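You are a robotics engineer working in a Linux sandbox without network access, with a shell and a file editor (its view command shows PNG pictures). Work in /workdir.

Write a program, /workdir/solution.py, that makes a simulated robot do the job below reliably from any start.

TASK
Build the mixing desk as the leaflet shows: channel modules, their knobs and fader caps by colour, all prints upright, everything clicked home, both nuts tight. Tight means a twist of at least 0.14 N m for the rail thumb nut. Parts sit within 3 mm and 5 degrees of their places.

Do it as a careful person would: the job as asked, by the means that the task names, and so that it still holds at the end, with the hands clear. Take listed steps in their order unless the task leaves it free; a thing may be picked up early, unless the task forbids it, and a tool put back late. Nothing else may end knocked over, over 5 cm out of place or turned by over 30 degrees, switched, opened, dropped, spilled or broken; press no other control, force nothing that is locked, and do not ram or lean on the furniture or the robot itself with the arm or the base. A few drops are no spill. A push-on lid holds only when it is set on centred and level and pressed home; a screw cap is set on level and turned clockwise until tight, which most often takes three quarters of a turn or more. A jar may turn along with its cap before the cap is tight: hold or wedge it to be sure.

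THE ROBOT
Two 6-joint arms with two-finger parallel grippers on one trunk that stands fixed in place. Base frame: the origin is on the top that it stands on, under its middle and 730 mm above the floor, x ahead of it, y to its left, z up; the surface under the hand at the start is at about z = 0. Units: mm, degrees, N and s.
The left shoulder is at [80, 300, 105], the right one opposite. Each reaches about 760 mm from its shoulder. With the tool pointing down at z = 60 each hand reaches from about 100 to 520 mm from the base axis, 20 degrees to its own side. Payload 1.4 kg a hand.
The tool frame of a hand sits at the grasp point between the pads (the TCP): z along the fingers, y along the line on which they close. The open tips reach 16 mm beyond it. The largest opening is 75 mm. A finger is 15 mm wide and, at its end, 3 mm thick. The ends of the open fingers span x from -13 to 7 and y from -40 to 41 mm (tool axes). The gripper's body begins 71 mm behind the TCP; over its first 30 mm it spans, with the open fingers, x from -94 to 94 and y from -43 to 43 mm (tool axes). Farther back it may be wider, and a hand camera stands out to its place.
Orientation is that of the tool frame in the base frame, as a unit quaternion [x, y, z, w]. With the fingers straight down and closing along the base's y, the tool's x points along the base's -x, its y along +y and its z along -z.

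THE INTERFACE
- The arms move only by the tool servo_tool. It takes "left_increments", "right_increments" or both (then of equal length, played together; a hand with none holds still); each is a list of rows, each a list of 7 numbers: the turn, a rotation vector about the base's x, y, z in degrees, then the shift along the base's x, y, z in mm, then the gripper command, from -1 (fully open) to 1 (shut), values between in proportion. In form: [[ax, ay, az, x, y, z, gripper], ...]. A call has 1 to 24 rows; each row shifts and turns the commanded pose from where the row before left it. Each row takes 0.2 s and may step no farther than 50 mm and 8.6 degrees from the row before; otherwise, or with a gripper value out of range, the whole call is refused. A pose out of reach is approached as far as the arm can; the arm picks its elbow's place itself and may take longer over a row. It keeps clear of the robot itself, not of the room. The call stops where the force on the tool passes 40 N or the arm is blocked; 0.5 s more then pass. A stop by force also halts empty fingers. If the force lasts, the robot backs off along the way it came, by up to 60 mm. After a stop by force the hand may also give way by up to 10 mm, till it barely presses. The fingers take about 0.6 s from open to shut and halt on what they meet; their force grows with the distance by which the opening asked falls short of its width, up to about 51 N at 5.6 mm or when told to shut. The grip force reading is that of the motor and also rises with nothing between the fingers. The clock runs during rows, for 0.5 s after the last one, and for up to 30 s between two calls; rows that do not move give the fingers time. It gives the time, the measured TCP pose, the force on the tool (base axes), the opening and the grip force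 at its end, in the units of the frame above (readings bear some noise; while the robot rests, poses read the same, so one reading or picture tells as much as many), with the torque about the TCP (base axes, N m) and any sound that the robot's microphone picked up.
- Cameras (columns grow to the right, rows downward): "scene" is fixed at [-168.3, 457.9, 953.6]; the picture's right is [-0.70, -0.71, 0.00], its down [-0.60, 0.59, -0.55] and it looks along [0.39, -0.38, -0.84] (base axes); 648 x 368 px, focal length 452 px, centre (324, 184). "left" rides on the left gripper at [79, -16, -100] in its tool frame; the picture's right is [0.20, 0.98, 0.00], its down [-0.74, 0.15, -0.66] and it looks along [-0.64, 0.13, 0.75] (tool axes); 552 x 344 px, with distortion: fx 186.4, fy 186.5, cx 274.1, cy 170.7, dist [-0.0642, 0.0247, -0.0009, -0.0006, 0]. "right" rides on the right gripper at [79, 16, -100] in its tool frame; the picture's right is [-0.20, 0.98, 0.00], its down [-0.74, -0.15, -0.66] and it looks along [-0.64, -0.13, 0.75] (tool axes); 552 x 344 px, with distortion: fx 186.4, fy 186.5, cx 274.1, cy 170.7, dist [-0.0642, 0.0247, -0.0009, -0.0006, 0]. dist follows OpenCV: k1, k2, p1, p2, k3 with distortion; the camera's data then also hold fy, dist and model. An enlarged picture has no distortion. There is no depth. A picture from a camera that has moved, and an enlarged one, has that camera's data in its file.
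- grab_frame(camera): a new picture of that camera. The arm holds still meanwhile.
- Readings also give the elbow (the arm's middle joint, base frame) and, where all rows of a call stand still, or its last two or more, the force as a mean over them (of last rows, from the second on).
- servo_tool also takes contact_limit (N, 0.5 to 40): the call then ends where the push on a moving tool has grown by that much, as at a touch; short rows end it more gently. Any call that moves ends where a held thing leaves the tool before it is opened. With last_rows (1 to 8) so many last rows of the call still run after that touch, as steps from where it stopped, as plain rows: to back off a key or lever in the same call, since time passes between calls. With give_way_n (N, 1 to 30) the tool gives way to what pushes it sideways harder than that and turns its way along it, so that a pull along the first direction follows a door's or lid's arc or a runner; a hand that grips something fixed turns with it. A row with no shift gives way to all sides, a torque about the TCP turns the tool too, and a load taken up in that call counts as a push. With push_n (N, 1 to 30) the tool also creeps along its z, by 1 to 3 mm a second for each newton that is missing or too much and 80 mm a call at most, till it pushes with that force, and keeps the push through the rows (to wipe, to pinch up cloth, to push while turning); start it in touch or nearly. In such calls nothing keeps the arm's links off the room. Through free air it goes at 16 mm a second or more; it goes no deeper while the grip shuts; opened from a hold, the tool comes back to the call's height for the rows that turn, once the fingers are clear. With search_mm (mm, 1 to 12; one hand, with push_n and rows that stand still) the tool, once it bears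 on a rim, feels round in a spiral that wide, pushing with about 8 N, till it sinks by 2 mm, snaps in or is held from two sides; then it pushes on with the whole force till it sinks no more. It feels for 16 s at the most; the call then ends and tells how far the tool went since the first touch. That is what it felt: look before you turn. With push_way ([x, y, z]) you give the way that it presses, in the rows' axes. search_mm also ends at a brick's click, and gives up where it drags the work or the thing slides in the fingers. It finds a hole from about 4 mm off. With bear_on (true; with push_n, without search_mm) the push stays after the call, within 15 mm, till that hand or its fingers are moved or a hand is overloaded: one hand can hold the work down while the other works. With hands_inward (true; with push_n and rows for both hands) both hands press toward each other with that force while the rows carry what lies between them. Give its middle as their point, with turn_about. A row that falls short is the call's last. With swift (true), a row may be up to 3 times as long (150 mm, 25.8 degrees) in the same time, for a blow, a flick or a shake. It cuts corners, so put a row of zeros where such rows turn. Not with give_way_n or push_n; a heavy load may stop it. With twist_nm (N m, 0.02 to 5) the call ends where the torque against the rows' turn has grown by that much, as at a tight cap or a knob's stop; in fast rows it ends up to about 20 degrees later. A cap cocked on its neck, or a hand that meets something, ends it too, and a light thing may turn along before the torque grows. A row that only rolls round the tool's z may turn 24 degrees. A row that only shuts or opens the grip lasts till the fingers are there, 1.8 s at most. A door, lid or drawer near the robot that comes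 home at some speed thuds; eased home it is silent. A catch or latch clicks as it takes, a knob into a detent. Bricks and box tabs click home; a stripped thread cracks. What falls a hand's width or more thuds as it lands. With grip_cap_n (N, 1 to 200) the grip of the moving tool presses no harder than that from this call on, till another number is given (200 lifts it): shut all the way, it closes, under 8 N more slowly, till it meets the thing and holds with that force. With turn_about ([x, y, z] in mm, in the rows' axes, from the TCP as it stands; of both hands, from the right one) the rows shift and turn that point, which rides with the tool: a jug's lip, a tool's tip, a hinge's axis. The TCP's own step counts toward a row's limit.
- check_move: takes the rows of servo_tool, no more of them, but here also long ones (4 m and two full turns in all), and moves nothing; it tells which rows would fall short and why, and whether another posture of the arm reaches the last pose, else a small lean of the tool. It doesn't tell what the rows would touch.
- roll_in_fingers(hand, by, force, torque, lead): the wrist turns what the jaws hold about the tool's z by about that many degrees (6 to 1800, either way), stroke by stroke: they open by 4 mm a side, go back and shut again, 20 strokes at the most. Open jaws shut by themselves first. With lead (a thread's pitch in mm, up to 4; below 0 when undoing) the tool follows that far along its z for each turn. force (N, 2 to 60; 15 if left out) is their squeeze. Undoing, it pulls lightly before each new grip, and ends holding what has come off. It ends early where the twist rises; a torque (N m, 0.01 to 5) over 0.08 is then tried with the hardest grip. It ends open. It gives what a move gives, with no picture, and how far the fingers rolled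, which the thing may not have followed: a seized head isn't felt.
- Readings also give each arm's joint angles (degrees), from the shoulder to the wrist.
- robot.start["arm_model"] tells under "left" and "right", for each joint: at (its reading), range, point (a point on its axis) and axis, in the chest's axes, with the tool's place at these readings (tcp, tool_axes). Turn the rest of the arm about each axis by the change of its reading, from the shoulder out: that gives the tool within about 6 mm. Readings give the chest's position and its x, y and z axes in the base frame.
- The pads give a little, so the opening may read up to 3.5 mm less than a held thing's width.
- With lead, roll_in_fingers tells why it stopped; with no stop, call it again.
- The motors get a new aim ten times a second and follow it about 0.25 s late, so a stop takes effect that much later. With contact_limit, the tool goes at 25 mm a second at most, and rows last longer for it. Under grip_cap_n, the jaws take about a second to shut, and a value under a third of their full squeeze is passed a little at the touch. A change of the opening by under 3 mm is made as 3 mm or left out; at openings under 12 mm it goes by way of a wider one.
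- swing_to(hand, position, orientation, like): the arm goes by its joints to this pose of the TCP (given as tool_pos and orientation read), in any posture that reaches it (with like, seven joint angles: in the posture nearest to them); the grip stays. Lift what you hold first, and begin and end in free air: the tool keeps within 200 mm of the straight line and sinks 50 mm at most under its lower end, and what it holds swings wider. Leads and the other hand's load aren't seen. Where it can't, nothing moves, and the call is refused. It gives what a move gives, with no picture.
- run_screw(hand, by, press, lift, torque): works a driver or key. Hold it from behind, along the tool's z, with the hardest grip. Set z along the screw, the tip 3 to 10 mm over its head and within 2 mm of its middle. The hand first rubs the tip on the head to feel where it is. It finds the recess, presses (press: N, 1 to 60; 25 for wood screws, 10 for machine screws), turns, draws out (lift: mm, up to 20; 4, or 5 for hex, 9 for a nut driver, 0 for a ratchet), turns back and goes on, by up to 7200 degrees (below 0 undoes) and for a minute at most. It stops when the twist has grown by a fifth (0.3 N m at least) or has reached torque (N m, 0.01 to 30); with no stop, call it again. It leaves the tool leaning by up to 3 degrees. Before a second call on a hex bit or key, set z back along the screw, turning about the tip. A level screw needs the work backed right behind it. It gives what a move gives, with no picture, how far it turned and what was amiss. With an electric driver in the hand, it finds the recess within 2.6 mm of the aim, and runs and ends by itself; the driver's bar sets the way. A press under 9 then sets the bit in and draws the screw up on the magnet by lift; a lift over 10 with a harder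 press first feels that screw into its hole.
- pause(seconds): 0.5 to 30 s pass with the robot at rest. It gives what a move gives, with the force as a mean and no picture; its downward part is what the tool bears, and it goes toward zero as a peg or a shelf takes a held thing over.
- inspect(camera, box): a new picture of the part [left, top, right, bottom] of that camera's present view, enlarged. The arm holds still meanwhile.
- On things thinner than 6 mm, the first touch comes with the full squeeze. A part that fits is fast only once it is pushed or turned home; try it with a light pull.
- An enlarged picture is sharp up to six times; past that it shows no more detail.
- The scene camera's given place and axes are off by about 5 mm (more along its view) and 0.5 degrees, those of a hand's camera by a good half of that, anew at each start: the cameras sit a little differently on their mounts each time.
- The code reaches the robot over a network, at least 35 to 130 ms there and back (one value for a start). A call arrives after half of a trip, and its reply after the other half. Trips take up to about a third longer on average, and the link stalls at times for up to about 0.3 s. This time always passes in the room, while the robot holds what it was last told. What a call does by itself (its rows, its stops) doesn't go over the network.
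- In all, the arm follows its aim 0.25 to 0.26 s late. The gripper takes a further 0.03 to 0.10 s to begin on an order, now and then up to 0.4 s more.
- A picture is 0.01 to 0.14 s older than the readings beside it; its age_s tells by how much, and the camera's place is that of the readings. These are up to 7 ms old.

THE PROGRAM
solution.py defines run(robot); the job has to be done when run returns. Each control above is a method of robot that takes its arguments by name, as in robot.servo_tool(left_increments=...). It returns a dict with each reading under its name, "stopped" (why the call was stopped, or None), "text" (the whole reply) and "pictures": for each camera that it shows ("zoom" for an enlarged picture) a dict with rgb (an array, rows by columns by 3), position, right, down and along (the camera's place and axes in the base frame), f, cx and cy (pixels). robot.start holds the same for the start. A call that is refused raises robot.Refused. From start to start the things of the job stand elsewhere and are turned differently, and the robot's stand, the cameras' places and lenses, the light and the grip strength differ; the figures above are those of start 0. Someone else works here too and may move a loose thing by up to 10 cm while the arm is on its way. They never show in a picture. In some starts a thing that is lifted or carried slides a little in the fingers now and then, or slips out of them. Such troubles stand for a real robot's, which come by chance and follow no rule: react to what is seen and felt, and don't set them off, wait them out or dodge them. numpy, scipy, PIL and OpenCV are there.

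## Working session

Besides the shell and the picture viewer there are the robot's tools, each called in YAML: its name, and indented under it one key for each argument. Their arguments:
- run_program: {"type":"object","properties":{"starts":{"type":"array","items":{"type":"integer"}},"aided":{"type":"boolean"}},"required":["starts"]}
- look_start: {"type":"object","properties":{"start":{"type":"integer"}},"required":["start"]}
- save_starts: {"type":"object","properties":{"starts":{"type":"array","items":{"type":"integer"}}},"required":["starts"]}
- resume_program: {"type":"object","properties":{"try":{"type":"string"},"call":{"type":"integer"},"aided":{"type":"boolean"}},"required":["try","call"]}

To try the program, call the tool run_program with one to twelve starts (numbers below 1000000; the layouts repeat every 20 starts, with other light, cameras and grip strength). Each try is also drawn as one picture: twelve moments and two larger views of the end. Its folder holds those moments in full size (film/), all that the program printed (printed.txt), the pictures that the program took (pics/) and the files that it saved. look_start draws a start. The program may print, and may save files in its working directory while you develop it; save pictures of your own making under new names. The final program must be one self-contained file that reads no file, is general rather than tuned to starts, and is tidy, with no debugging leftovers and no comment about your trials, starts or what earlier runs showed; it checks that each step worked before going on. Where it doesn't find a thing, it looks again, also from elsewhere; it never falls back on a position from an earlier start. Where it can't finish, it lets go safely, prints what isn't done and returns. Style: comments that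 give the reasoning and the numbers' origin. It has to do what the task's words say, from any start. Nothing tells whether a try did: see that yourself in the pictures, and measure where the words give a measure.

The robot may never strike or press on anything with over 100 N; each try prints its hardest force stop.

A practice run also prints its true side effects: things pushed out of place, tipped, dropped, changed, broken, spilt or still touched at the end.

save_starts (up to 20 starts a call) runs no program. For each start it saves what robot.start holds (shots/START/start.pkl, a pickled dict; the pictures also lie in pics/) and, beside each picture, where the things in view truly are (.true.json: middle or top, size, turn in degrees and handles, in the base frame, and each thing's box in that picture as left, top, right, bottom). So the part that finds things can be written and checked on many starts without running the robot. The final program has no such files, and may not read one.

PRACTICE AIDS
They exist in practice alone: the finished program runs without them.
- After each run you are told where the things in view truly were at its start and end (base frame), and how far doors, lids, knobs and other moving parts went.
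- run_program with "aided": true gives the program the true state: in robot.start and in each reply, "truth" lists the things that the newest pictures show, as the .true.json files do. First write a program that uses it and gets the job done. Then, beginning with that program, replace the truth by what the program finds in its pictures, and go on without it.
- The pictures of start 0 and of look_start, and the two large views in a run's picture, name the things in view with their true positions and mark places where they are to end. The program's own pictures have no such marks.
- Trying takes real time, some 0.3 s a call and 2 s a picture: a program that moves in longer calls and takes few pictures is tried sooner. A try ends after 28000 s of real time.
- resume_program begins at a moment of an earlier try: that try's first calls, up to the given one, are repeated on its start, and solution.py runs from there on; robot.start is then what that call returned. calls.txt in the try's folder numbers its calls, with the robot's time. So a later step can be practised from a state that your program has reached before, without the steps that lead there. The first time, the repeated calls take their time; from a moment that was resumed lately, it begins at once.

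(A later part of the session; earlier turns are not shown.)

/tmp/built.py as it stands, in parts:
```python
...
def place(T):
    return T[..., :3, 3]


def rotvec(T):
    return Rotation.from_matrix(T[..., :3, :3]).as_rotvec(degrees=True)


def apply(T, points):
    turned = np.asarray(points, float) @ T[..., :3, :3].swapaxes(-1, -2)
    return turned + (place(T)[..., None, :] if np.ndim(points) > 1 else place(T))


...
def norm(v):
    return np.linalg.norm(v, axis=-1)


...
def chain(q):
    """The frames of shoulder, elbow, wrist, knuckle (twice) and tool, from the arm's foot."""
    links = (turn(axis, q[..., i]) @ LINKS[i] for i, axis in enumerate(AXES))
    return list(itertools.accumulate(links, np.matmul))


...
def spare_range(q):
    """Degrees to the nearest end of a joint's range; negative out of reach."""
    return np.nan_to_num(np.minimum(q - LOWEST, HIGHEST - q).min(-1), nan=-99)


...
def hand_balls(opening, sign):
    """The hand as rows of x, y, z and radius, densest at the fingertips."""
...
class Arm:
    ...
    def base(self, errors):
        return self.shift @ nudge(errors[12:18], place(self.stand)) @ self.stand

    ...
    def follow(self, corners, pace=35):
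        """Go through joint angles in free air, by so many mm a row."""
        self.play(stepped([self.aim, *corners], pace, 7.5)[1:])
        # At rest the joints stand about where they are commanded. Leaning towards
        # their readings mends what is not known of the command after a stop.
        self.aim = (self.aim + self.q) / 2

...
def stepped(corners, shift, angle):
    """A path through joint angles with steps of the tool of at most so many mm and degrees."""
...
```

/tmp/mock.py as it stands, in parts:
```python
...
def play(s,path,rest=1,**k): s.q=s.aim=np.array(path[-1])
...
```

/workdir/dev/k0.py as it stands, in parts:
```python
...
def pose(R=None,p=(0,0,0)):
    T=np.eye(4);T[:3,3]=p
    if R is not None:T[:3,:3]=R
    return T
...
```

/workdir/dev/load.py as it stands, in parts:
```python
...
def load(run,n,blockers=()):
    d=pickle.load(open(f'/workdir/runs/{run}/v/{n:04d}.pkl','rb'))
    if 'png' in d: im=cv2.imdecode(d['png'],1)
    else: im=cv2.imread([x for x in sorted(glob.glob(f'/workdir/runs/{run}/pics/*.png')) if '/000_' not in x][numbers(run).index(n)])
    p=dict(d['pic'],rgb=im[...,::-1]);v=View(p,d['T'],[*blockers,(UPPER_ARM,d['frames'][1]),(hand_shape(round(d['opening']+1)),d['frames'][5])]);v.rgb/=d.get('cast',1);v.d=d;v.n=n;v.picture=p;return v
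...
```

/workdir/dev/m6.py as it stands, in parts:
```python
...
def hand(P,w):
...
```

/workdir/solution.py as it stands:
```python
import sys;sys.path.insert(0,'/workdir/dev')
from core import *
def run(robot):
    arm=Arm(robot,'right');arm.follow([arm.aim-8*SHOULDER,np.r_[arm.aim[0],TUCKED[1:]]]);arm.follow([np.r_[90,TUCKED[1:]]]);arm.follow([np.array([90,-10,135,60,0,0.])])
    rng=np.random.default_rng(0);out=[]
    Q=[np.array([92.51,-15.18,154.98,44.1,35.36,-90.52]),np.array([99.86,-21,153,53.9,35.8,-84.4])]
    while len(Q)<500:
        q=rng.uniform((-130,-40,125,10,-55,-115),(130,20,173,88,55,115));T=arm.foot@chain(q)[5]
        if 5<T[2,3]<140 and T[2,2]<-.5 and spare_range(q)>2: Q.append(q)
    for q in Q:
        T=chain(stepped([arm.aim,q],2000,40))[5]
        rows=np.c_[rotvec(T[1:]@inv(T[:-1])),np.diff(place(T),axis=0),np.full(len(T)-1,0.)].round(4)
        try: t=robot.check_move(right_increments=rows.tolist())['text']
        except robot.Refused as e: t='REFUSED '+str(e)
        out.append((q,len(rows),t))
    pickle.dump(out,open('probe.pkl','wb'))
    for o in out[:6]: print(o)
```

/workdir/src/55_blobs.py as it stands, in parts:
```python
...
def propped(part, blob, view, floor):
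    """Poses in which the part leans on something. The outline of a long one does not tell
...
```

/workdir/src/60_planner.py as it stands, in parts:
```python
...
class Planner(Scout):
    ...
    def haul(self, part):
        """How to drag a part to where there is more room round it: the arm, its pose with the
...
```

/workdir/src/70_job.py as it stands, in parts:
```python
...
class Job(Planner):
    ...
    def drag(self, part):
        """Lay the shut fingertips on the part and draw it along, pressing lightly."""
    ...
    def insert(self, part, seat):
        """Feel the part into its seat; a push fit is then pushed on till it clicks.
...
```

run_program:
  starts: [0]

```text
start 0: the program ran to its end; ended at 42 s after 503 calls; force stops 0; side effects: none; picture: runs/034_start0/film.png
truly, at the start (base frame, mm): module clamp rail middle [138.0, -37.0, 10.0], turned -60.0 degrees; red channel module middle [429.0, 346.0, 34.0], turned -90.0 degrees; red channel knob middle [289.0, -183.0, 19.0], turned 35.0 degrees; green channel module middle [429.0, 407.0, 34.0], turned -90.0 degrees; yellow channel module middle [429.0, 224.0, 34.0], turned -90.0 degrees; green channel knob middle [198.0, -160.0, 9.0], turned -89.0 degrees; green fader cap middle [275.0, 325.0, 18.0], turned 24.0 degrees; yellow fader cap middle [293.0, 407.0, 18.0], turned -95.0 degrees; blue channel module middle [429.0, 285.0, 34.0], turned -90.0 degrees; blue channel knob middle [234.0, -235.0, 19.0], turned 102.0 degrees; blue fader cap middle [317.0, 365.0, 18.0], turned 115.0 degrees; yellow channel knob middle [244.0, -344.0, 9.0], turned -7.0 degrees; rail thumb nut middle [408.0, -210.0, 18.0], turned 174.0 degrees; rail thumb nut middle [433.0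, -258.0, 18.0], turned -13.0 degrees; level meter module middle [483.0, -183.0, 29.0], turned -90.0 degrees; plug-in battery pack middle [464.0, -342.0, 24.0], turned 83.0 degrees
truly, at the end (base frame, mm): module clamp rail middle [138.0, -37.0, 10.0], turned -60.0 degrees; red channel module middle [429.0, 346.0, 34.0], turned -90.0 degrees; red channel knob middle [289.0, -183.0, 19.0], turned 35.0 degrees; green channel module middle [429.0, 407.0, 34.0], turned -90.0 degrees; yellow channel module middle [429.0, 224.0, 34.0], turned -90.0 degrees; green channel knob middle [198.0, -160.0, 9.0], turned -89.0 degrees; green fader cap middle [275.0, 325.0, 18.0], turned 24.0 degrees; yellow fader cap middle [293.0, 407.0, 18.0], turned -95.0 degrees; blue channel module middle [429.0, 285.0, 34.0], turned -90.0 degrees; blue channel knob middle [234.0, -235.0, 19.0], turned 102.0 degrees; blue fader cap middle [317.0, 365.0, 18.0], turned 115.0 degrees; yellow channel knob middle [244.0, -344.0, 9.0], turned -7.0 degrees; rail thumb nut middle [408.0, -210.0, 18.0], turned 174.0 degrees; rail thumb nut middle [433.0, -258.0, 18.0], turned -13.0 degrees; level meter module middle [483.0, -183.0, 29.0], turned -90.0 degrees; plug-in battery pack middle [464.0, -342.0, 24.0], turned 83.0 degrees
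(array([ 92.51, -15.18, 154.98,  44.1 ,  35.36, -90.52]), 3, "right hand would fall short: row 1, 2, 3 (row 1: the arm would meet the robot's body; short by 56.0 mm and 33.0 degrees; no clear posture reaches the last pose from here; it does with the tool turned by [2.0, -30.0, 2.0] degrees about the base axes)")
(array([ 99.86, -21.  , 153.  ,  53.9 ,  35.8 , -84.4 ]), 3, "right hand would fall short: row 1, 2, 3 (row 1: the arm would meet the robot's body; short by 49.0 mm and 33.0 degrees; no clear posture reaches the last pose from here; it does with the tool turned by [-10.0, 9.0, -7.0] degrees about the base axes)")
(array([ 92.93, -37.98, 160.02,  23.7 ,  39.95,   9.54]), 2, "right hand would fall short: row 1, 2 (row 1: the arm would meet the robot's body; short by 55.0 mm and 28.0 degrees; no clear posture reaches the last pose from here; it does with the tool turned by [-12.0, 7.0, -6.0] degrees about the base axes)")
(array([-52.07, -14.64, 126.36,  19.69,  18.77,  33.85]), 5, 'every row is in reach')
(array([ 49.  , -16.66, 131.48,  66.28,   2.79, -43.64]), 1, "right hand would fall short: row 1 (row 1: the arm would meet the robot's body; short by 145.0 mm and 4.0 degrees; another posture of the arm reaches the last pose)")
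(array([ 24.52, -19.73, 143.8 ,  79.44, -30.01,  28.33]), 3, "right hand would fall short: row 1, 2, 3 (row 1: the arm would meet the robot's body; short by 9.0 mm and 8.0 degrees; no clear posture reaches the last pose from here; it does with the tool turned by [-25.0, 2.0, 17.0] degrees about the base axes)")
```

```bash
cd /workdir; cp bak_031/solution_built.txt solution.py; sed -n 1,58p src/50_bench.py | grep -n -A7 "PEDESTAL\|^MAST" | head -40; cat > /tmp/pr.py <<'E'
import sys,re;sys.path.insert(0,'/workdir/dev')
from load import *
import collections
O=pickle.load(open('/workdir/runs/034_start0/probe.pkl','rb'))
print(collections.Counter(re.sub(r'[-\d\.,]+','',t)[:110].replace('  ','') for _,_,t in O).most_common(8))
Q=np.array([o[0] for o in O]);bad=np.array(['no clear posture' in o[2] for o in O]);print(bad.mean())
T=chain(Q)[5];K=place(chain(Q)[3])
print('tool radius bad',np.percentile(norm(place(T)[bad,:2]),[0,50,90,99,100]),'good',np.percentile(norm(place(T)[~bad,:2]),[0,1,10,50]))
for b in np.arange(125,175,5): m=(Q[:,2]>=b)&(Q[:,2]<b+5);print(b,m.sum(),round(bad[m].mean(),2))
for b in np.arange(-130,130,30): m=(Q[:,0]>=b)&(Q[:,0]<b+30);print('w',b,m.sum(),round(bad[m].mean(),2))
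E
python /tmp/pr.py
```

```text
15:PEDESTAL = Shape([box((-36, 42), (-104, 104), (-115, -97)), drum((52, 52), (-115, 45), sides=12)],
16-                 pitch=400)
17-PARKED = Shape([box((-60, 340), (-60, 60), (-115, 380))], pitch=800)
18-PARKING = 70
19-# From the base frame: the mast between the arms.
20:MAST = Shape([drum((58, 58), (-10, 40), sides=12), drum((46, 46), (40, 90), sides=12),
21-              drum((32, 32), (90, 700), sides=12)], pitch=800)
22-
23-
24-def spot_desk(view, top):
25-    """A rough pose of the desk, whose top lies at about that height.
26-
27-    The picture is laid flat and matched with the light marks on the desk. An
[('every row is in reach', 97), ("right hand would fall short: row(row : the arm would meet the robot's body; short bymm anddegrees; no ", 70), ("right hand would fall short: row (row : the arm would meet the robot's body; short bymm anddegrees; no c", 65), ("right hand would fall short: row (row : the arm would meet the robot's body; short bymm anddegrees; no", 50), ("right hand would fall short: row(row : the arm would meet the robot's body; short bymm anddegrees; ano", 41), ("right hand would fall short: row (row : the arm would meet the robot's body; short bymm anddegrees; anot", 41), ("right hand would fall short: row (row : the arm would meet the robot's body; short bymm anddegrees; an", 33), ("right hand would fall short: row(row : the arm would meet the robot's body; short bymm anddegrees; n", 26)]
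0.49
tool radius bad [ 16.56 119.52 194.66 332.56 376.92] good [102.59 120.62 158.5  229.34]
125 58 0.1
130 67 0.24
135 51 0.27
140 68 0.43
145 67 0.6
150 68 0.63
155 47 0.7
160 35 0.89
165 28 0.86
170 11 0.82
w -130 58 0.5
w -100 55 0.45
w -70 55 0.44
w -40 58 0.48
w -10 59 0.37
w 20 56 0.43
w 50 50 0.58
w 80 75 0.68
w 110 34 0.38
```

```bash
cd /workdir; cat >> /tmp/pr.py <<'E'
F=chain(Q);hand=hand_balls(38,-1);P=apply(F[5],hand[:,:3]);r=hand[:,3]
def seg(P,lo,hi):
    d=P.copy();d[...,2]-=np.clip(d[...,2],lo,hi);return norm(d)
up=(seg(apply(inv(F[1])@F[5],hand[:,:3]),-264,0)-r).min(-1)
ped=(seg(P,-115,0)-r).min(-1)
mast=(seg(P-(-60,300,0),-115,600)-r).min(-1)
good=np.array(['every row' in o[2] or 'another posture' in o[2] for o in O])
bad=bad&np.array(["robot's body" in o[2] for o in O])
for n,f in(('up',up),('ped',ped),('mast',mast)): print(n,'good',np.percentile(f[good],[0,2,10,50]),'bad',np.percentile(f[bad],[50,80,90,95,100]))
print('cases',up[:2],ped[:2],mast[:2])
best=sorted((((good&((up<a)|(ped<b)|(mast<c))).sum()+(bad&~((up<a)|(ped<b)|(mast<c))).sum()),a,b,c) for a in range(30,130,5) for b in range(40,150,5) for c in range(30,130,10))[:3];print(best,good.sum(),bad.sum())
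# one capsule for the hand: which best?
from scipy.optimize import differential_evolution as de
def gap(x):
    pts=np.linspace(x[:3],x[3:6],6);Pp=apply(F[5],pts)
    return np.stack([seg(apply(inv(F[1])@F[5],pts),-264,0).min(-1)-x[6],seg(Pp,-115,x[9]).min(-1)-x[7],seg(Pp-(-60,300,0),-115,600).min(-1)-x[8]],-1)
def loss(x):
    g=gap(x).min(-1);return (np.log1p(np.exp(np.clip(-g[good]/3,-30,30))).clip(0,4).sum()+np.log1p(np.exp(np.clip(g[bad]/3,-30,30))).clip(0,4).sum())
x=de(loss,[(-100,100),(-30,30),(-170,20)]*2+[(40,200)]*3+[(-60,80)],seed=0,maxiter=150,popsize=10,tol=1e-3).x;g=gap(x);print(x,(g.min(-1)[good]<0).sum(),(g.min(-1)[bad]>0).sum(),g[:2],np.bincount(g[bad].argmin(-1)))
E
python /tmp/pr.py | tail -7
```

```text
up good [ 34.8   41.4   58.24 112.07] bad [ 24.72  56.25  86.91 146.76 226.3 ]
ped good [ 52.34  60.16  79.7  128.64] bad [ 35.63  66.77  99.46 161.85 247.66]
mast good [ -0.71  31.11  73.78 307.01] bad [223.04 306.04 338.71 350.71 409.99]
cases [87.58 70.83] [90.36 81.78] [118.36 120.38]
[(np.int64(42), 30, 70, 30), (np.int64(43), 35, 70, 30), (np.int64(44), 30, 65, 30)] 255 245
[-55.47  12.57 -61.61  18.71   0.16 -96.36 114.41 140.36  74.23 -60.  ] 12 19 [[ 21.     0.26 123.31]
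 [  3.13  -8.73 121.45]] [102 122  21]
```

```bash
cd /workdir; cat > /tmp/pr2.py <<'E'
import sys,re;sys.path.insert(0,'/workdir/dev')
from load import *
from scipy.optimize import differential_evolution as de
O=pickle.load(open('/workdir/runs/034_start0/probe.pkl','rb'))
Q=np.array([o[0] for o in O]);F=chain(Q);base=at(60,-300,105)
good=np.array(['every row' in o[2] or 'another posture' in o[2] for o in O]);bad=~good
hand=hand_balls(38,-1);P=apply(base@F[5],hand[:,:3]);r=hand[:,3]
def cap(P,a,b):
    a,b=np.array(a,float),np.array(b,float);t=np.clip((P-a)@(b-a)/((b-a)@(b-a)),0,1);return norm(P-a-t[...,None]*(b-a))
T=base@F[5]
def gaps(x):
    pts=apply(T,np.linspace(x[:3],x[3:6],5))
    return np.stack([cap(pts,(x[6],-x[7],x[8]),(x[6],x[7],x[8])).min(-1)-x[9],cap(pts,(x[10],-300,-50),(x[10],-300,x[11])).min(-1)-x[12],
      cap(apply(inv(F[1])@F[5],np.linspace(x[:3],x[3:6],5)),(0,0,-264),(0,0,0)).min(-1)-x[13]],-1)
def loss(x):
    g=gaps(x).min(-1);return np.log1p(np.exp(np.clip(np.where(good,-g,g)/2,-30,30))).clip(0,4).sum()
x=de(loss,[(-100,100),(-30,30),(-170,20)]*2+[(-20,120),(100,400),(0,200),(40,220),(30,100),(0,200),(40,200),(20,160)],seed=1,maxiter=400,popsize=10,tol=1e-3).x
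g=gaps(x);print(x,(g.min(-1)[good]<0).sum(),(g.min(-1)[bad]>0).sum(),g[:2],np.bincount(g[bad].argmin(-1)))
for k in np.flatnonzero(bad&(g.min(-1)>0))[:12]: print(Q[k].round(),g[k].round(),place(T[k]).round(),O[k][2][38:130])
E
timeout 500 python /tmp/pr2.py
```

```text
[ -69.14    6.44  -23.43   40.64    1.99 -115.06   -6.25  100.     73.29   50.54   59.97    0.    151.08  100.03] 14 13 [[ 97.02  -2.93  48.67]
 [ 82.32 -10.36  33.42]] [ 23 144  78]
[101. -26. 131.  32.   9.  12.] [ 69. 111.  82.] [ 23. -15. 133.] (row 1: the arm would meet the robot's body; short by 29.0 mm and 8.0 degrees; no clear post
[-106.   -5.  134.   73.   -1.  112.] [276.   1.  28.] [  62. -455.   32.] w 8: the arm would meet the robot's body; short by 32.0 mm and 18.0 degrees; no clear postur
[ 40.  15. 128.  75. -13. -40.] [123.  22.  22.] [ 135. -223.   31.] (row 1: the arm would meet the robot's body; short by 58.0 mm and 20.0 degrees; no clear pos
[-24. -24. 129.  86.   8. -38.] [276.  38.  16.] [ 120. -381.  118.] (row 1: the arm would meet the robot's body; short by 157.0 mm and 38.0 degrees; no clear po
[-113.    5.  138.   63.  -25.   79.] [312.   6.  63.] [ 105. -468.   25.] (row 7: the arm would meet the robot's body; short by 16.0 mm and 9.0 degrees; no clear post
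[111.   3. 129.  83. -12.  30.] [16. 15. 18.] [ -24. -234.   82.] w 1: the arm would meet the robot's body; short by 88.0 mm and 24.0 degrees; no clear postur
[ 13. -31. 165.  33. -53.  53.] [117.  20.   1.] [ 130. -125.   55.] (row 3: the arm would meet the robot's body; short by 23.0 mm and 24.0 degrees; no clear pos
[ 73.  -6. 131.  36. -45.   9.] [23. 91. 71.] [ 14. -29.  85.] (row 1: the arm would meet the robot's body; short by 30.0 mm and 11.0 degrees; no clear pos
[-98. -19. 151.  51. -40.  76.] [329.  25.  51.] [ 179. -453.   61.] w 7: the arm would meet the robot's body; short by 65.0 mm and 29.0 degrees; no clear postur
[ 76. -29. 152.  12. -34.  45.] [30. 73. 56.] [  5. -35.  91.] (row 2: the arm would meet the robot's body; short by 8.0 mm and 4.0 degrees; no clear postu
[115.  -4. 147.  43.  45. -61.] [21. 50. 59.] [123. -94.  49.]  3 (row 1: the arm would meet the robot's body; short by 39.0 mm and 33.0 degrees; no clear 
[117. -18. 138.  13.  13. -39.] [ 33. 126. 114.] [-29.  21. 104.] (row 2: the arm would meet the robot's body; short by 69.0 mm and 25.0 degrees; no clear pos
```

```bash
cd /workdir; cat > /tmp/pr3.py <<'E'
import sys;sys.path.insert(0,'/workdir/dev')
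from load import *
def trail(run):
    f=open(f'/workdir/runs/{run}/trail.pkl','rb')
    while True:
        try: yield pickle.load(f)
        except EOFError: return
for t in trail('032_start160'):
    if 600<=t[1]<=607: print(t[1],t[2],t[4],t[5])
R=[(os.path.basename(d),t) for d in glob.glob('/workdir/runs/03[02]_*') for t in trail(os.path.basename(d))]
Q=np.array([t[5] for _,t in R]);A=np.array([t[4] for _,t in R]);F=np.array([norm(t[6]) for _,t in R])
lag=norm(place(chain(Q)[5])-place(chain(A)[5]))
def metric(Q,p): return norm(apply(chain(Q)[5],np.array(p,float))[:,:2])
short=(lag>17)&(F<4);print(len(Q),short.sum())
for k in np.flatnonzero(short)[:40:2]: print(R[k][0],R[k][1][1],R[k][1][2],Q[k].round(),round(lag[k]),metric(Q[k:k+1],(-69,0,-23)).round(),metric(Q[k:k+1],(0,0,0)).round())
for p in((-69,0,-23),(-55,0,-62),(0,0,0)): print(p,np.percentile(metric(Q[~short],p),[0,.1,.3,1,3]))
E
python /tmp/pr3.py
```

```text
600 right [102.45 -31.77 167.47  43.52  41.29 -97.15] [ 98.9  -17.58 147.43  57.55  33.6  -78.4 ]
601 right [102.45 -31.77 167.47  43.52  41.29 -97.15] [ 98.59 -17.61 147.5   57.01  33.6  -78.61]
602 right [106.27 -32.24 163.71  50.1   40.69 -92.71] [101.43 -17.83 144.16  61.93  32.91 -76.18]
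603 right [  64.9    24.65   71.95   82.61   24.49 -108.56] [ 82.42   1.7   86.18  87.83  24.4  -81.28]
605 left [70.09  0.12 91.93 84.95  0.15 -0.16] [70.2   0.21 91.9  84.99  0.2  -0.3 ]
606 right [ 61.87  -4.24  97.69  82.89  18.76 -54.16] [ 78.45  -5.25  92.51  87.82  23.8  -65.76]
17824 158
030_start139 824 left [-67. -31. 156.  10.  16.  14.] 21 [287.] [258.]
030_start139 826 left [-67. -31. 156.  10.  16.  14.] 25 [287.] [258.]
030_start139 828 left [-67. -31. 156.  10.  16.  14.] 30 [287.] [258.]
030_start139 830 left [-67. -31. 156.  10.  16.  14.] 35 [287.] [258.]
030_start139 832 left [-67. -31. 156.  10.  16.  14.] 40 [287.] [258.]
030_start139 834 left [-67. -31. 156.  10.  16.  14.] 44 [287.] [258.]
030_start139 836 left [-67. -31. 156.  10.  16.  14.] 49 [287.] [258.]
030_start139 838 left [-67. -31. 156.  10.  16.  14.] 54 [287.] [258.]
030_start139 840 left [-67. -31. 156.  10.  16.  14.] 58 [287.] [258.]
030_start139 842 left [-67. -31. 156.  10.  16.  14.] 63 [287.] [258.]
030_start139 844 left [-67. -31. 156.  10.  16.  14.] 68 [287.] [258.]
030_start139 846 left [-67. -31. 156.  10.  16.  14.] 72 [287.] [258.]
030_start139 848 left [-67. -31. 156.  10.  16.  14.] 77 [287.] [258.]
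030_start139 850 left [-67. -31. 156.  10.  16.  14.] 82 [287.] [258.]
030_start139 852 left [-67. -31. 156.  10.  16.  14.] 86 [287.] [258.]
030_start139 854 left [-67. -31. 156.  10.  16.  14.] 90 [287.] [258.]
030_start139 856 left [-67. -31. 156.  10.  16.  14.] 94 [287.] [258.]
030_start139 858 left [-67. -17. 107.  45.  16.  14.] 95 [356.] [327.]
030_start139 860 left [-65. -19. 103.  51.  18.  15.] 95 [341.] [312.]
030_start139 863 left [-34.  19.  52.  88.  27. -41.] 64 [414.] [376.]
(-69, 0, -23) [118.09 133.57 140.71 162.26 204.81]
(-55, 0, -62) [118.5  130.54 139.66 160.29 199.17]
(0, 0, 0) [ 80.44  87.49  96.72 141.46 185.77]
```

```bash
cd /workdir
cat > dev/probe.py <<'E'
import sys;sys.path.insert(0,'/workdir/dev')
from core import *
def run(robot):
    arm=Arm(robot,'right');arm.follow([arm.aim-8*SHOULDER,np.r_[arm.aim[0],TUCKED[1:]]]);arm.follow([np.r_[90,TUCKED[1:]]])
    ask=arm.ask
    def a(tool,**k):
        r=ask(tool,**k);print('  ',[l for l in r['text'].splitlines() if not l.startswith(('left_','right_','chest','time'))][:4],r['stopped'],[x for x in r if not x.startswith(('left_','right_'))][:0]);return r
    arm.ask=a
    def go(q,pace=10):
        try: arm.play(stepped([arm.aim,np.array(q,float)],pace,6)[1:])
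        except Setback as e: print('SETBACK',e)
        print('aim',arm.aim.round(),'q',arm.q.round(),'lag',place(chain(arm.aim)[5]-chain(arm.q)[5]).round())
    go([99,-20,130,62,34,-82],30);go([99,-30,148,57,34,-82]);go([99,-36,158,50,34,-84]);go([99,-42,168,45,34,-84]);go([99,-42,168,45,34,-84]);go([99,-36,158,50,34,-84]);go([99,-20,130,62,34,-82])
    arm.aim=arm.q;go([60,0,100,70,0,0],30);go([60,0,100,96,0,0]);go([60,0,100,70,0,0])
E
cp dev/probe.py solution.py
```

```text
(no output)
```

run_program:
  starts: [14]

```text
start 14: the program ran to its end; ended at 33 s after 12 calls; force stops 0; side effects: none; picture: runs/035_start14/film.png
truly, at the start (base frame, mm): module clamp rail middle [174.0, -44.0, 10.0], turned 87.0 degrees; red channel module middle [429.0, 46.0, 34.0], turned -90.0 degrees; red channel knob middle [273.0, -513.0, 19.0], turned -90.0 degrees; red fader cap middle [304.0, -66.0, 18.0], turned 179.0 degrees; green channel module middle [429.0, 107.0, 34.0], turned -90.0 degrees; yellow channel module middle [429.0, -76.0, 34.0], turned -90.0 degrees; green channel knob middle [234.0, -486.0, 19.0], turned 59.0 degrees; green fader cap middle [270.0, -12.0, 18.0], turned 157.0 degrees; yellow fader cap middle [317.0, 84.0, 18.0], turned 176.0 degrees; blue channel module middle [429.0, -15.0, 34.0], turned -90.0 degrees; blue channel knob middle [221.0, -532.0, 19.0], turned -149.0 degrees; blue fader cap middle [253.0, 68.0, 18.0], turned 45.0 degrees; yellow channel knob middle [244.0, -627.0, 19.0], turned -152.0 degrees; rail thumb nut middle [431.0, -453.0, 18.0], turned -161.0 degrees; rail thumb nut middle [403.0, -535.0, 18.0], turned -90.0 degrees; level meter module middle [557.0, -508.0, 27.0], turned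 -5.0 degrees
truly, at the end (base frame, mm): module clamp rail middle [174.0, -44.0, 10.0], turned 87.0 degrees; red channel module middle [429.0, 46.0, 34.0], turned -90.0 degrees; red channel knob middle [273.0, -513.0, 19.0], turned -90.0 degrees; red fader cap middle [304.0, -66.0, 18.0], turned 179.0 degrees; green channel module middle [429.0, 107.0, 34.0], turned -90.0 degrees; yellow channel module middle [429.0, -76.0, 34.0], turned -90.0 degrees; green channel knob middle [234.0, -486.0, 19.0], turned 59.0 degrees; green fader cap middle [270.0, -12.0, 18.0], turned 157.0 degrees; yellow fader cap middle [317.0, 84.0, 18.0], turned 176.0 degrees; blue channel module middle [429.0, -15.0, 34.0], turned -90.0 degrees; blue channel knob middle [221.0, -532.0, 19.0], turned -149.0 degrees; blue fader cap middle [253.0, 68.0, 18.0], turned 45.0 degrees; yellow channel knob middle [244.0, -627.0, 19.0], turned -152.0 degrees; rail thumb nut middle [431.0, -453.0, 18.0], turned -161.0 degrees; rail thumb nut middle [403.0, -535.0, 18.0], turned -90.0 degrees; level meter module middle [557.0, -508.0, 27.0], turned -5.0 degrees
   ["right joints allow a turn about the tool's z of: [220.0, -30.0]"] None []
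aim [ 99. -20. 130.  62.  34. -82.] q [ 99. -20. 130.  62.  34. -82.] lag [-0.  0.  1.]
   ["right joints allow a turn about the tool's z of: [100.0, -30.0]"] None []
aim [ 99. -30. 148.  57.  34. -82.] q [ 99. -31. 148.  57.  34. -83.] lag [-1.  0. -1.]
   ["right hand out of reach, approached as far as the arm can: row 2 (row 2: the arm would meet the robot's body; short by 9.0 mm and 1.0 degrees)", "right joints allow a turn about the tool's z of: [0.0, -30.0]"] None []
aim [ 99. -36. 158.  50.  34. -84.] q [ 99. -32. 151.  55.  34. -83.] lag [  1. -12. -23.]
   ["right hand out of reach, approached as far as the arm can: row 1 (row 1: the arm would meet the robot's body; short by 8.0 mm and 0.0 degrees)", "right joints allow a turn about the tool's z of: [0.0, -30.0]"] None []
aim [ 99. -42. 168.  45.  34. -84.] q [ 99. -32. 151.  55.  34. -83.] lag [  5. -36. -57.]
   ["right joints allow a turn about the tool's z of: [0.0, -30.0]"] None []
aim [ 99. -42. 168.  45.  34. -84.] q [ 99. -32. 151.  55.  34. -83.] lag [  5. -37. -57.]
   ["right joints allow a turn about the tool's z of: [230.0, -30.0]"] None []
aim [ 99. -36. 158.  50.  34. -84.] q [ 99. -26. 140.  61.  34. -83.] lag [  5. -37. -56.]
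   ["right joints allow a turn about the tool's z of: [210.0, -30.0]"] None []
aim [ 99. -20. 130.  62.  34. -82.] q [ 99.  -9. 109.  76.  34. -81.] lag [  7. -37. -56.]
   ["right joints allow a turn about the tool's z of: [120.0, -120.0]"] None []
aim [ 60.   0. 100.  70.   0.   0.] q [ 60.  -0. 100.  70.   0.   0.] lag [-1.  1. -0.]
   ['right hand out of reach, approached as far as the arm can: row 9 (row 9: joint 4 at its end (1 is at the shoulder); short by 6.0 mm and 2.0 degrees)', "right joints allow a turn about the tool's z of: [40.0, -40.0]"] None []
aim [ 60.   0. 100.  96.   0.   0.] q [ 60.  -0. 100.  88.   0.   1.] lag [-16. -27.  14.]
   ["right joints allow a turn about the tool's z of: [120.0, -120.0]"] None []
aim [ 60.   0. 100.  70.   0.   0.] q [ 60.  -1. 104.  58.   0.   1.] lag [-15. -27.  14.]
```

```bash
cd /workdir
sed -n '/c81[0-9]\]/,/c858\]/p' runs/030_start139/log.txt | cut -c1-150 | head -8
cat > dev/probe.py <<'E'
import sys,re;sys.path.insert(0,'/workdir/dev')
from core import *
def run(robot):
    arms=[Arm(robot,'right'),Arm(robot,'left')]
    for arm in arms: arm.follow([arm.aim-8*SHOULDER,np.r_[arm.aim[0],TUCKED[1:]]])
    rng=np.random.default_rng(1);out=[]
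    for arm,other in (arms,arms[::-1]):
        other.follow([np.r_[70*other.sign,TUCKED[1:]]]);arm.follow([TUCKED])
        for _ in range(700):
            while True:
                q=rng.uniform((-125,-45,90,-10,-55,-115),(125,50,173,88,55,115));T=arm.foot@chain(q)[5]
                if 0<T[2,3]<150 and T[2,2]<-.45 and spare_range(q)>2 and T[0,3]>20 and norm(chain(q)[5][:2,3])<330: break
            mid=np.r_[q[0],TUCKED[1]-5,80,70,q[4:]]
            way=np.vstack([np.linspace(arm.aim,mid,6),np.linspace(mid,q,20)[1:]]);T=chain(way)[5];g=rng.uniform(-1,1)
            rows=np.c_[rotvec(T[1:]@inv(T[:-1])),np.diff(place(T),axis=0),np.full(len(T)-1,g)].round(4)
            try: t=robot.check_move(**{arm.name+'_increments':rows.tolist()})['text']
            except robot.Refused as e: t='REFUSED '+str(e)
            out.append((arm.sign,way,g,t))
    pickle.dump(out,open('probe.pkl','wb'))
E
cp dev/probe.py solution.py
```

```text
[ 2378 c812]   touch False -2.9:0 -5.6:1 -8.3:2 -9.4:4 -10.0:7 side [-0.3 -0.2] F [-1.  4.]
[ 2383 c813]   press False -3.3:14 side [-0.3  1.3] F [-1.  3.]
[ 2385 c814]   load 814 f313 0.30 84 [-0.2 -0.1 -0.1 -0.1  0.   0.1] | 0.31 116  22.9
[ 2386 c815]   load 815 f798 0.00 0 [-0.  0.  0.  0. -0. -0.] | 0.00 0  22.9
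[ 2386 c815] PRINT green fader cap: it is not to be seen between the fingers
[ 2409 c822]   draw_out False 2.5:8 2.8:8 5.5:1 10.4:-2 19.4:-2 25.1:-1 28.8:1 side [ 0.3 -2.3] F [-1.  1.]
[ 2410 c822] PUT green fader cap lean 48 at [-205.   116.1  -45.9] tilt 8.0
[ 2468 c856]   touch False 0.0:-0 -0.1:-1 -0.1:1 -0.1:-0 -0.1:-0 -0.2:-0 -0.2:1 -0.2:1 -0.2:1 -0.2:-0 -0.2:0 -0.3:1 -0.3:0 -0.3:0 -0.3:-0 -0.3:-0 -0.3
```

run_program:
  starts: [19]

```text
start 19: the program ran to its end; ended at 121 s after 1406 calls; force stops 0; side effects: none; picture: runs/036_start19/film.png
truly, at the start (base frame, mm): module clamp rail middle [113.0, -58.0, 10.0], turned 86.0 degrees; red channel module middle [379.0, 246.0, 34.0], turned -90.0 degrees; red channel knob middle [186.0, -309.0, 19.0], turned 67.0 degrees; red fader cap middle [243.0, 124.0, 18.0], turned -82.0 degrees; green channel module middle [379.0, 307.0, 34.0], turned -90.0 degrees; yellow channel module middle [379.0, 124.0, 34.0], turned -90.0 degrees; green channel knob middle [126.0, -245.0, 9.0], turned 44.0 degrees; green fader cap middle [142.0, 166.0, 8.0], turned 30.0 degrees; yellow fader cap middle [223.0, 355.0, 8.0], turned -86.0 degrees; blue channel module middle [379.0, 185.0, 34.0], turned -90.0 degrees; blue channel knob middle [145.0, -349.0, 9.0], turned -77.0 degrees; yellow channel knob middle [253.0, -428.0, 19.0], turned -62.0 degrees; rail thumb nut middle [353.0, -275.0, 18.0], turned -90.0 degrees; rail thumb nut middle [379.0, -312.0, 18.0], turned 178.0 degrees; level meter module middle [433.0, -283.0, 29.0], turned -90.0 degrees; plug-in battery pack middle [474.0, -413.0, 26.0], turned -58.0 degrees
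truly, at the end (base frame, mm): module clamp rail middle [113.0, -58.0, 10.0], turned 86.0 degrees; red channel module middle [379.0, 246.0, 34.0], turned -90.0 degrees; red channel knob middle [186.0, -309.0, 19.0], turned 67.0 degrees; green channel module middle [379.0, 307.0, 34.0], turned -90.0 degrees; yellow channel module middle [379.0, 124.0, 34.0], turned -90.0 degrees; green channel knob middle [126.0, -245.0, 9.0], turned 44.0 degrees; green fader cap middle [142.0, 166.0, 8.0], turned 30.0 degrees; yellow fader cap middle [223.0, 355.0, 8.0], turned -86.0 degrees; blue channel module middle [379.0, 185.0, 34.0], turned -90.0 degrees; blue channel knob middle [145.0, -349.0, 9.0], turned -77.0 degrees; yellow channel knob middle [253.0, -428.0, 19.0], turned -62.0 degrees; rail thumb nut middle [353.0, -275.0, 18.0], turned -90.0 degrees; rail thumb nut middle [379.0, -312.0, 18.0], turned 178.0 degrees; level meter module middle [433.0, -283.0, 29.0], turned -90.0 degrees; plug-in battery pack middle [474.0, -413.0, 26.0], turned -58.0 degrees; stub aerial middle [353.0, -395.0, 59.0], turned -90.0 degrees
```

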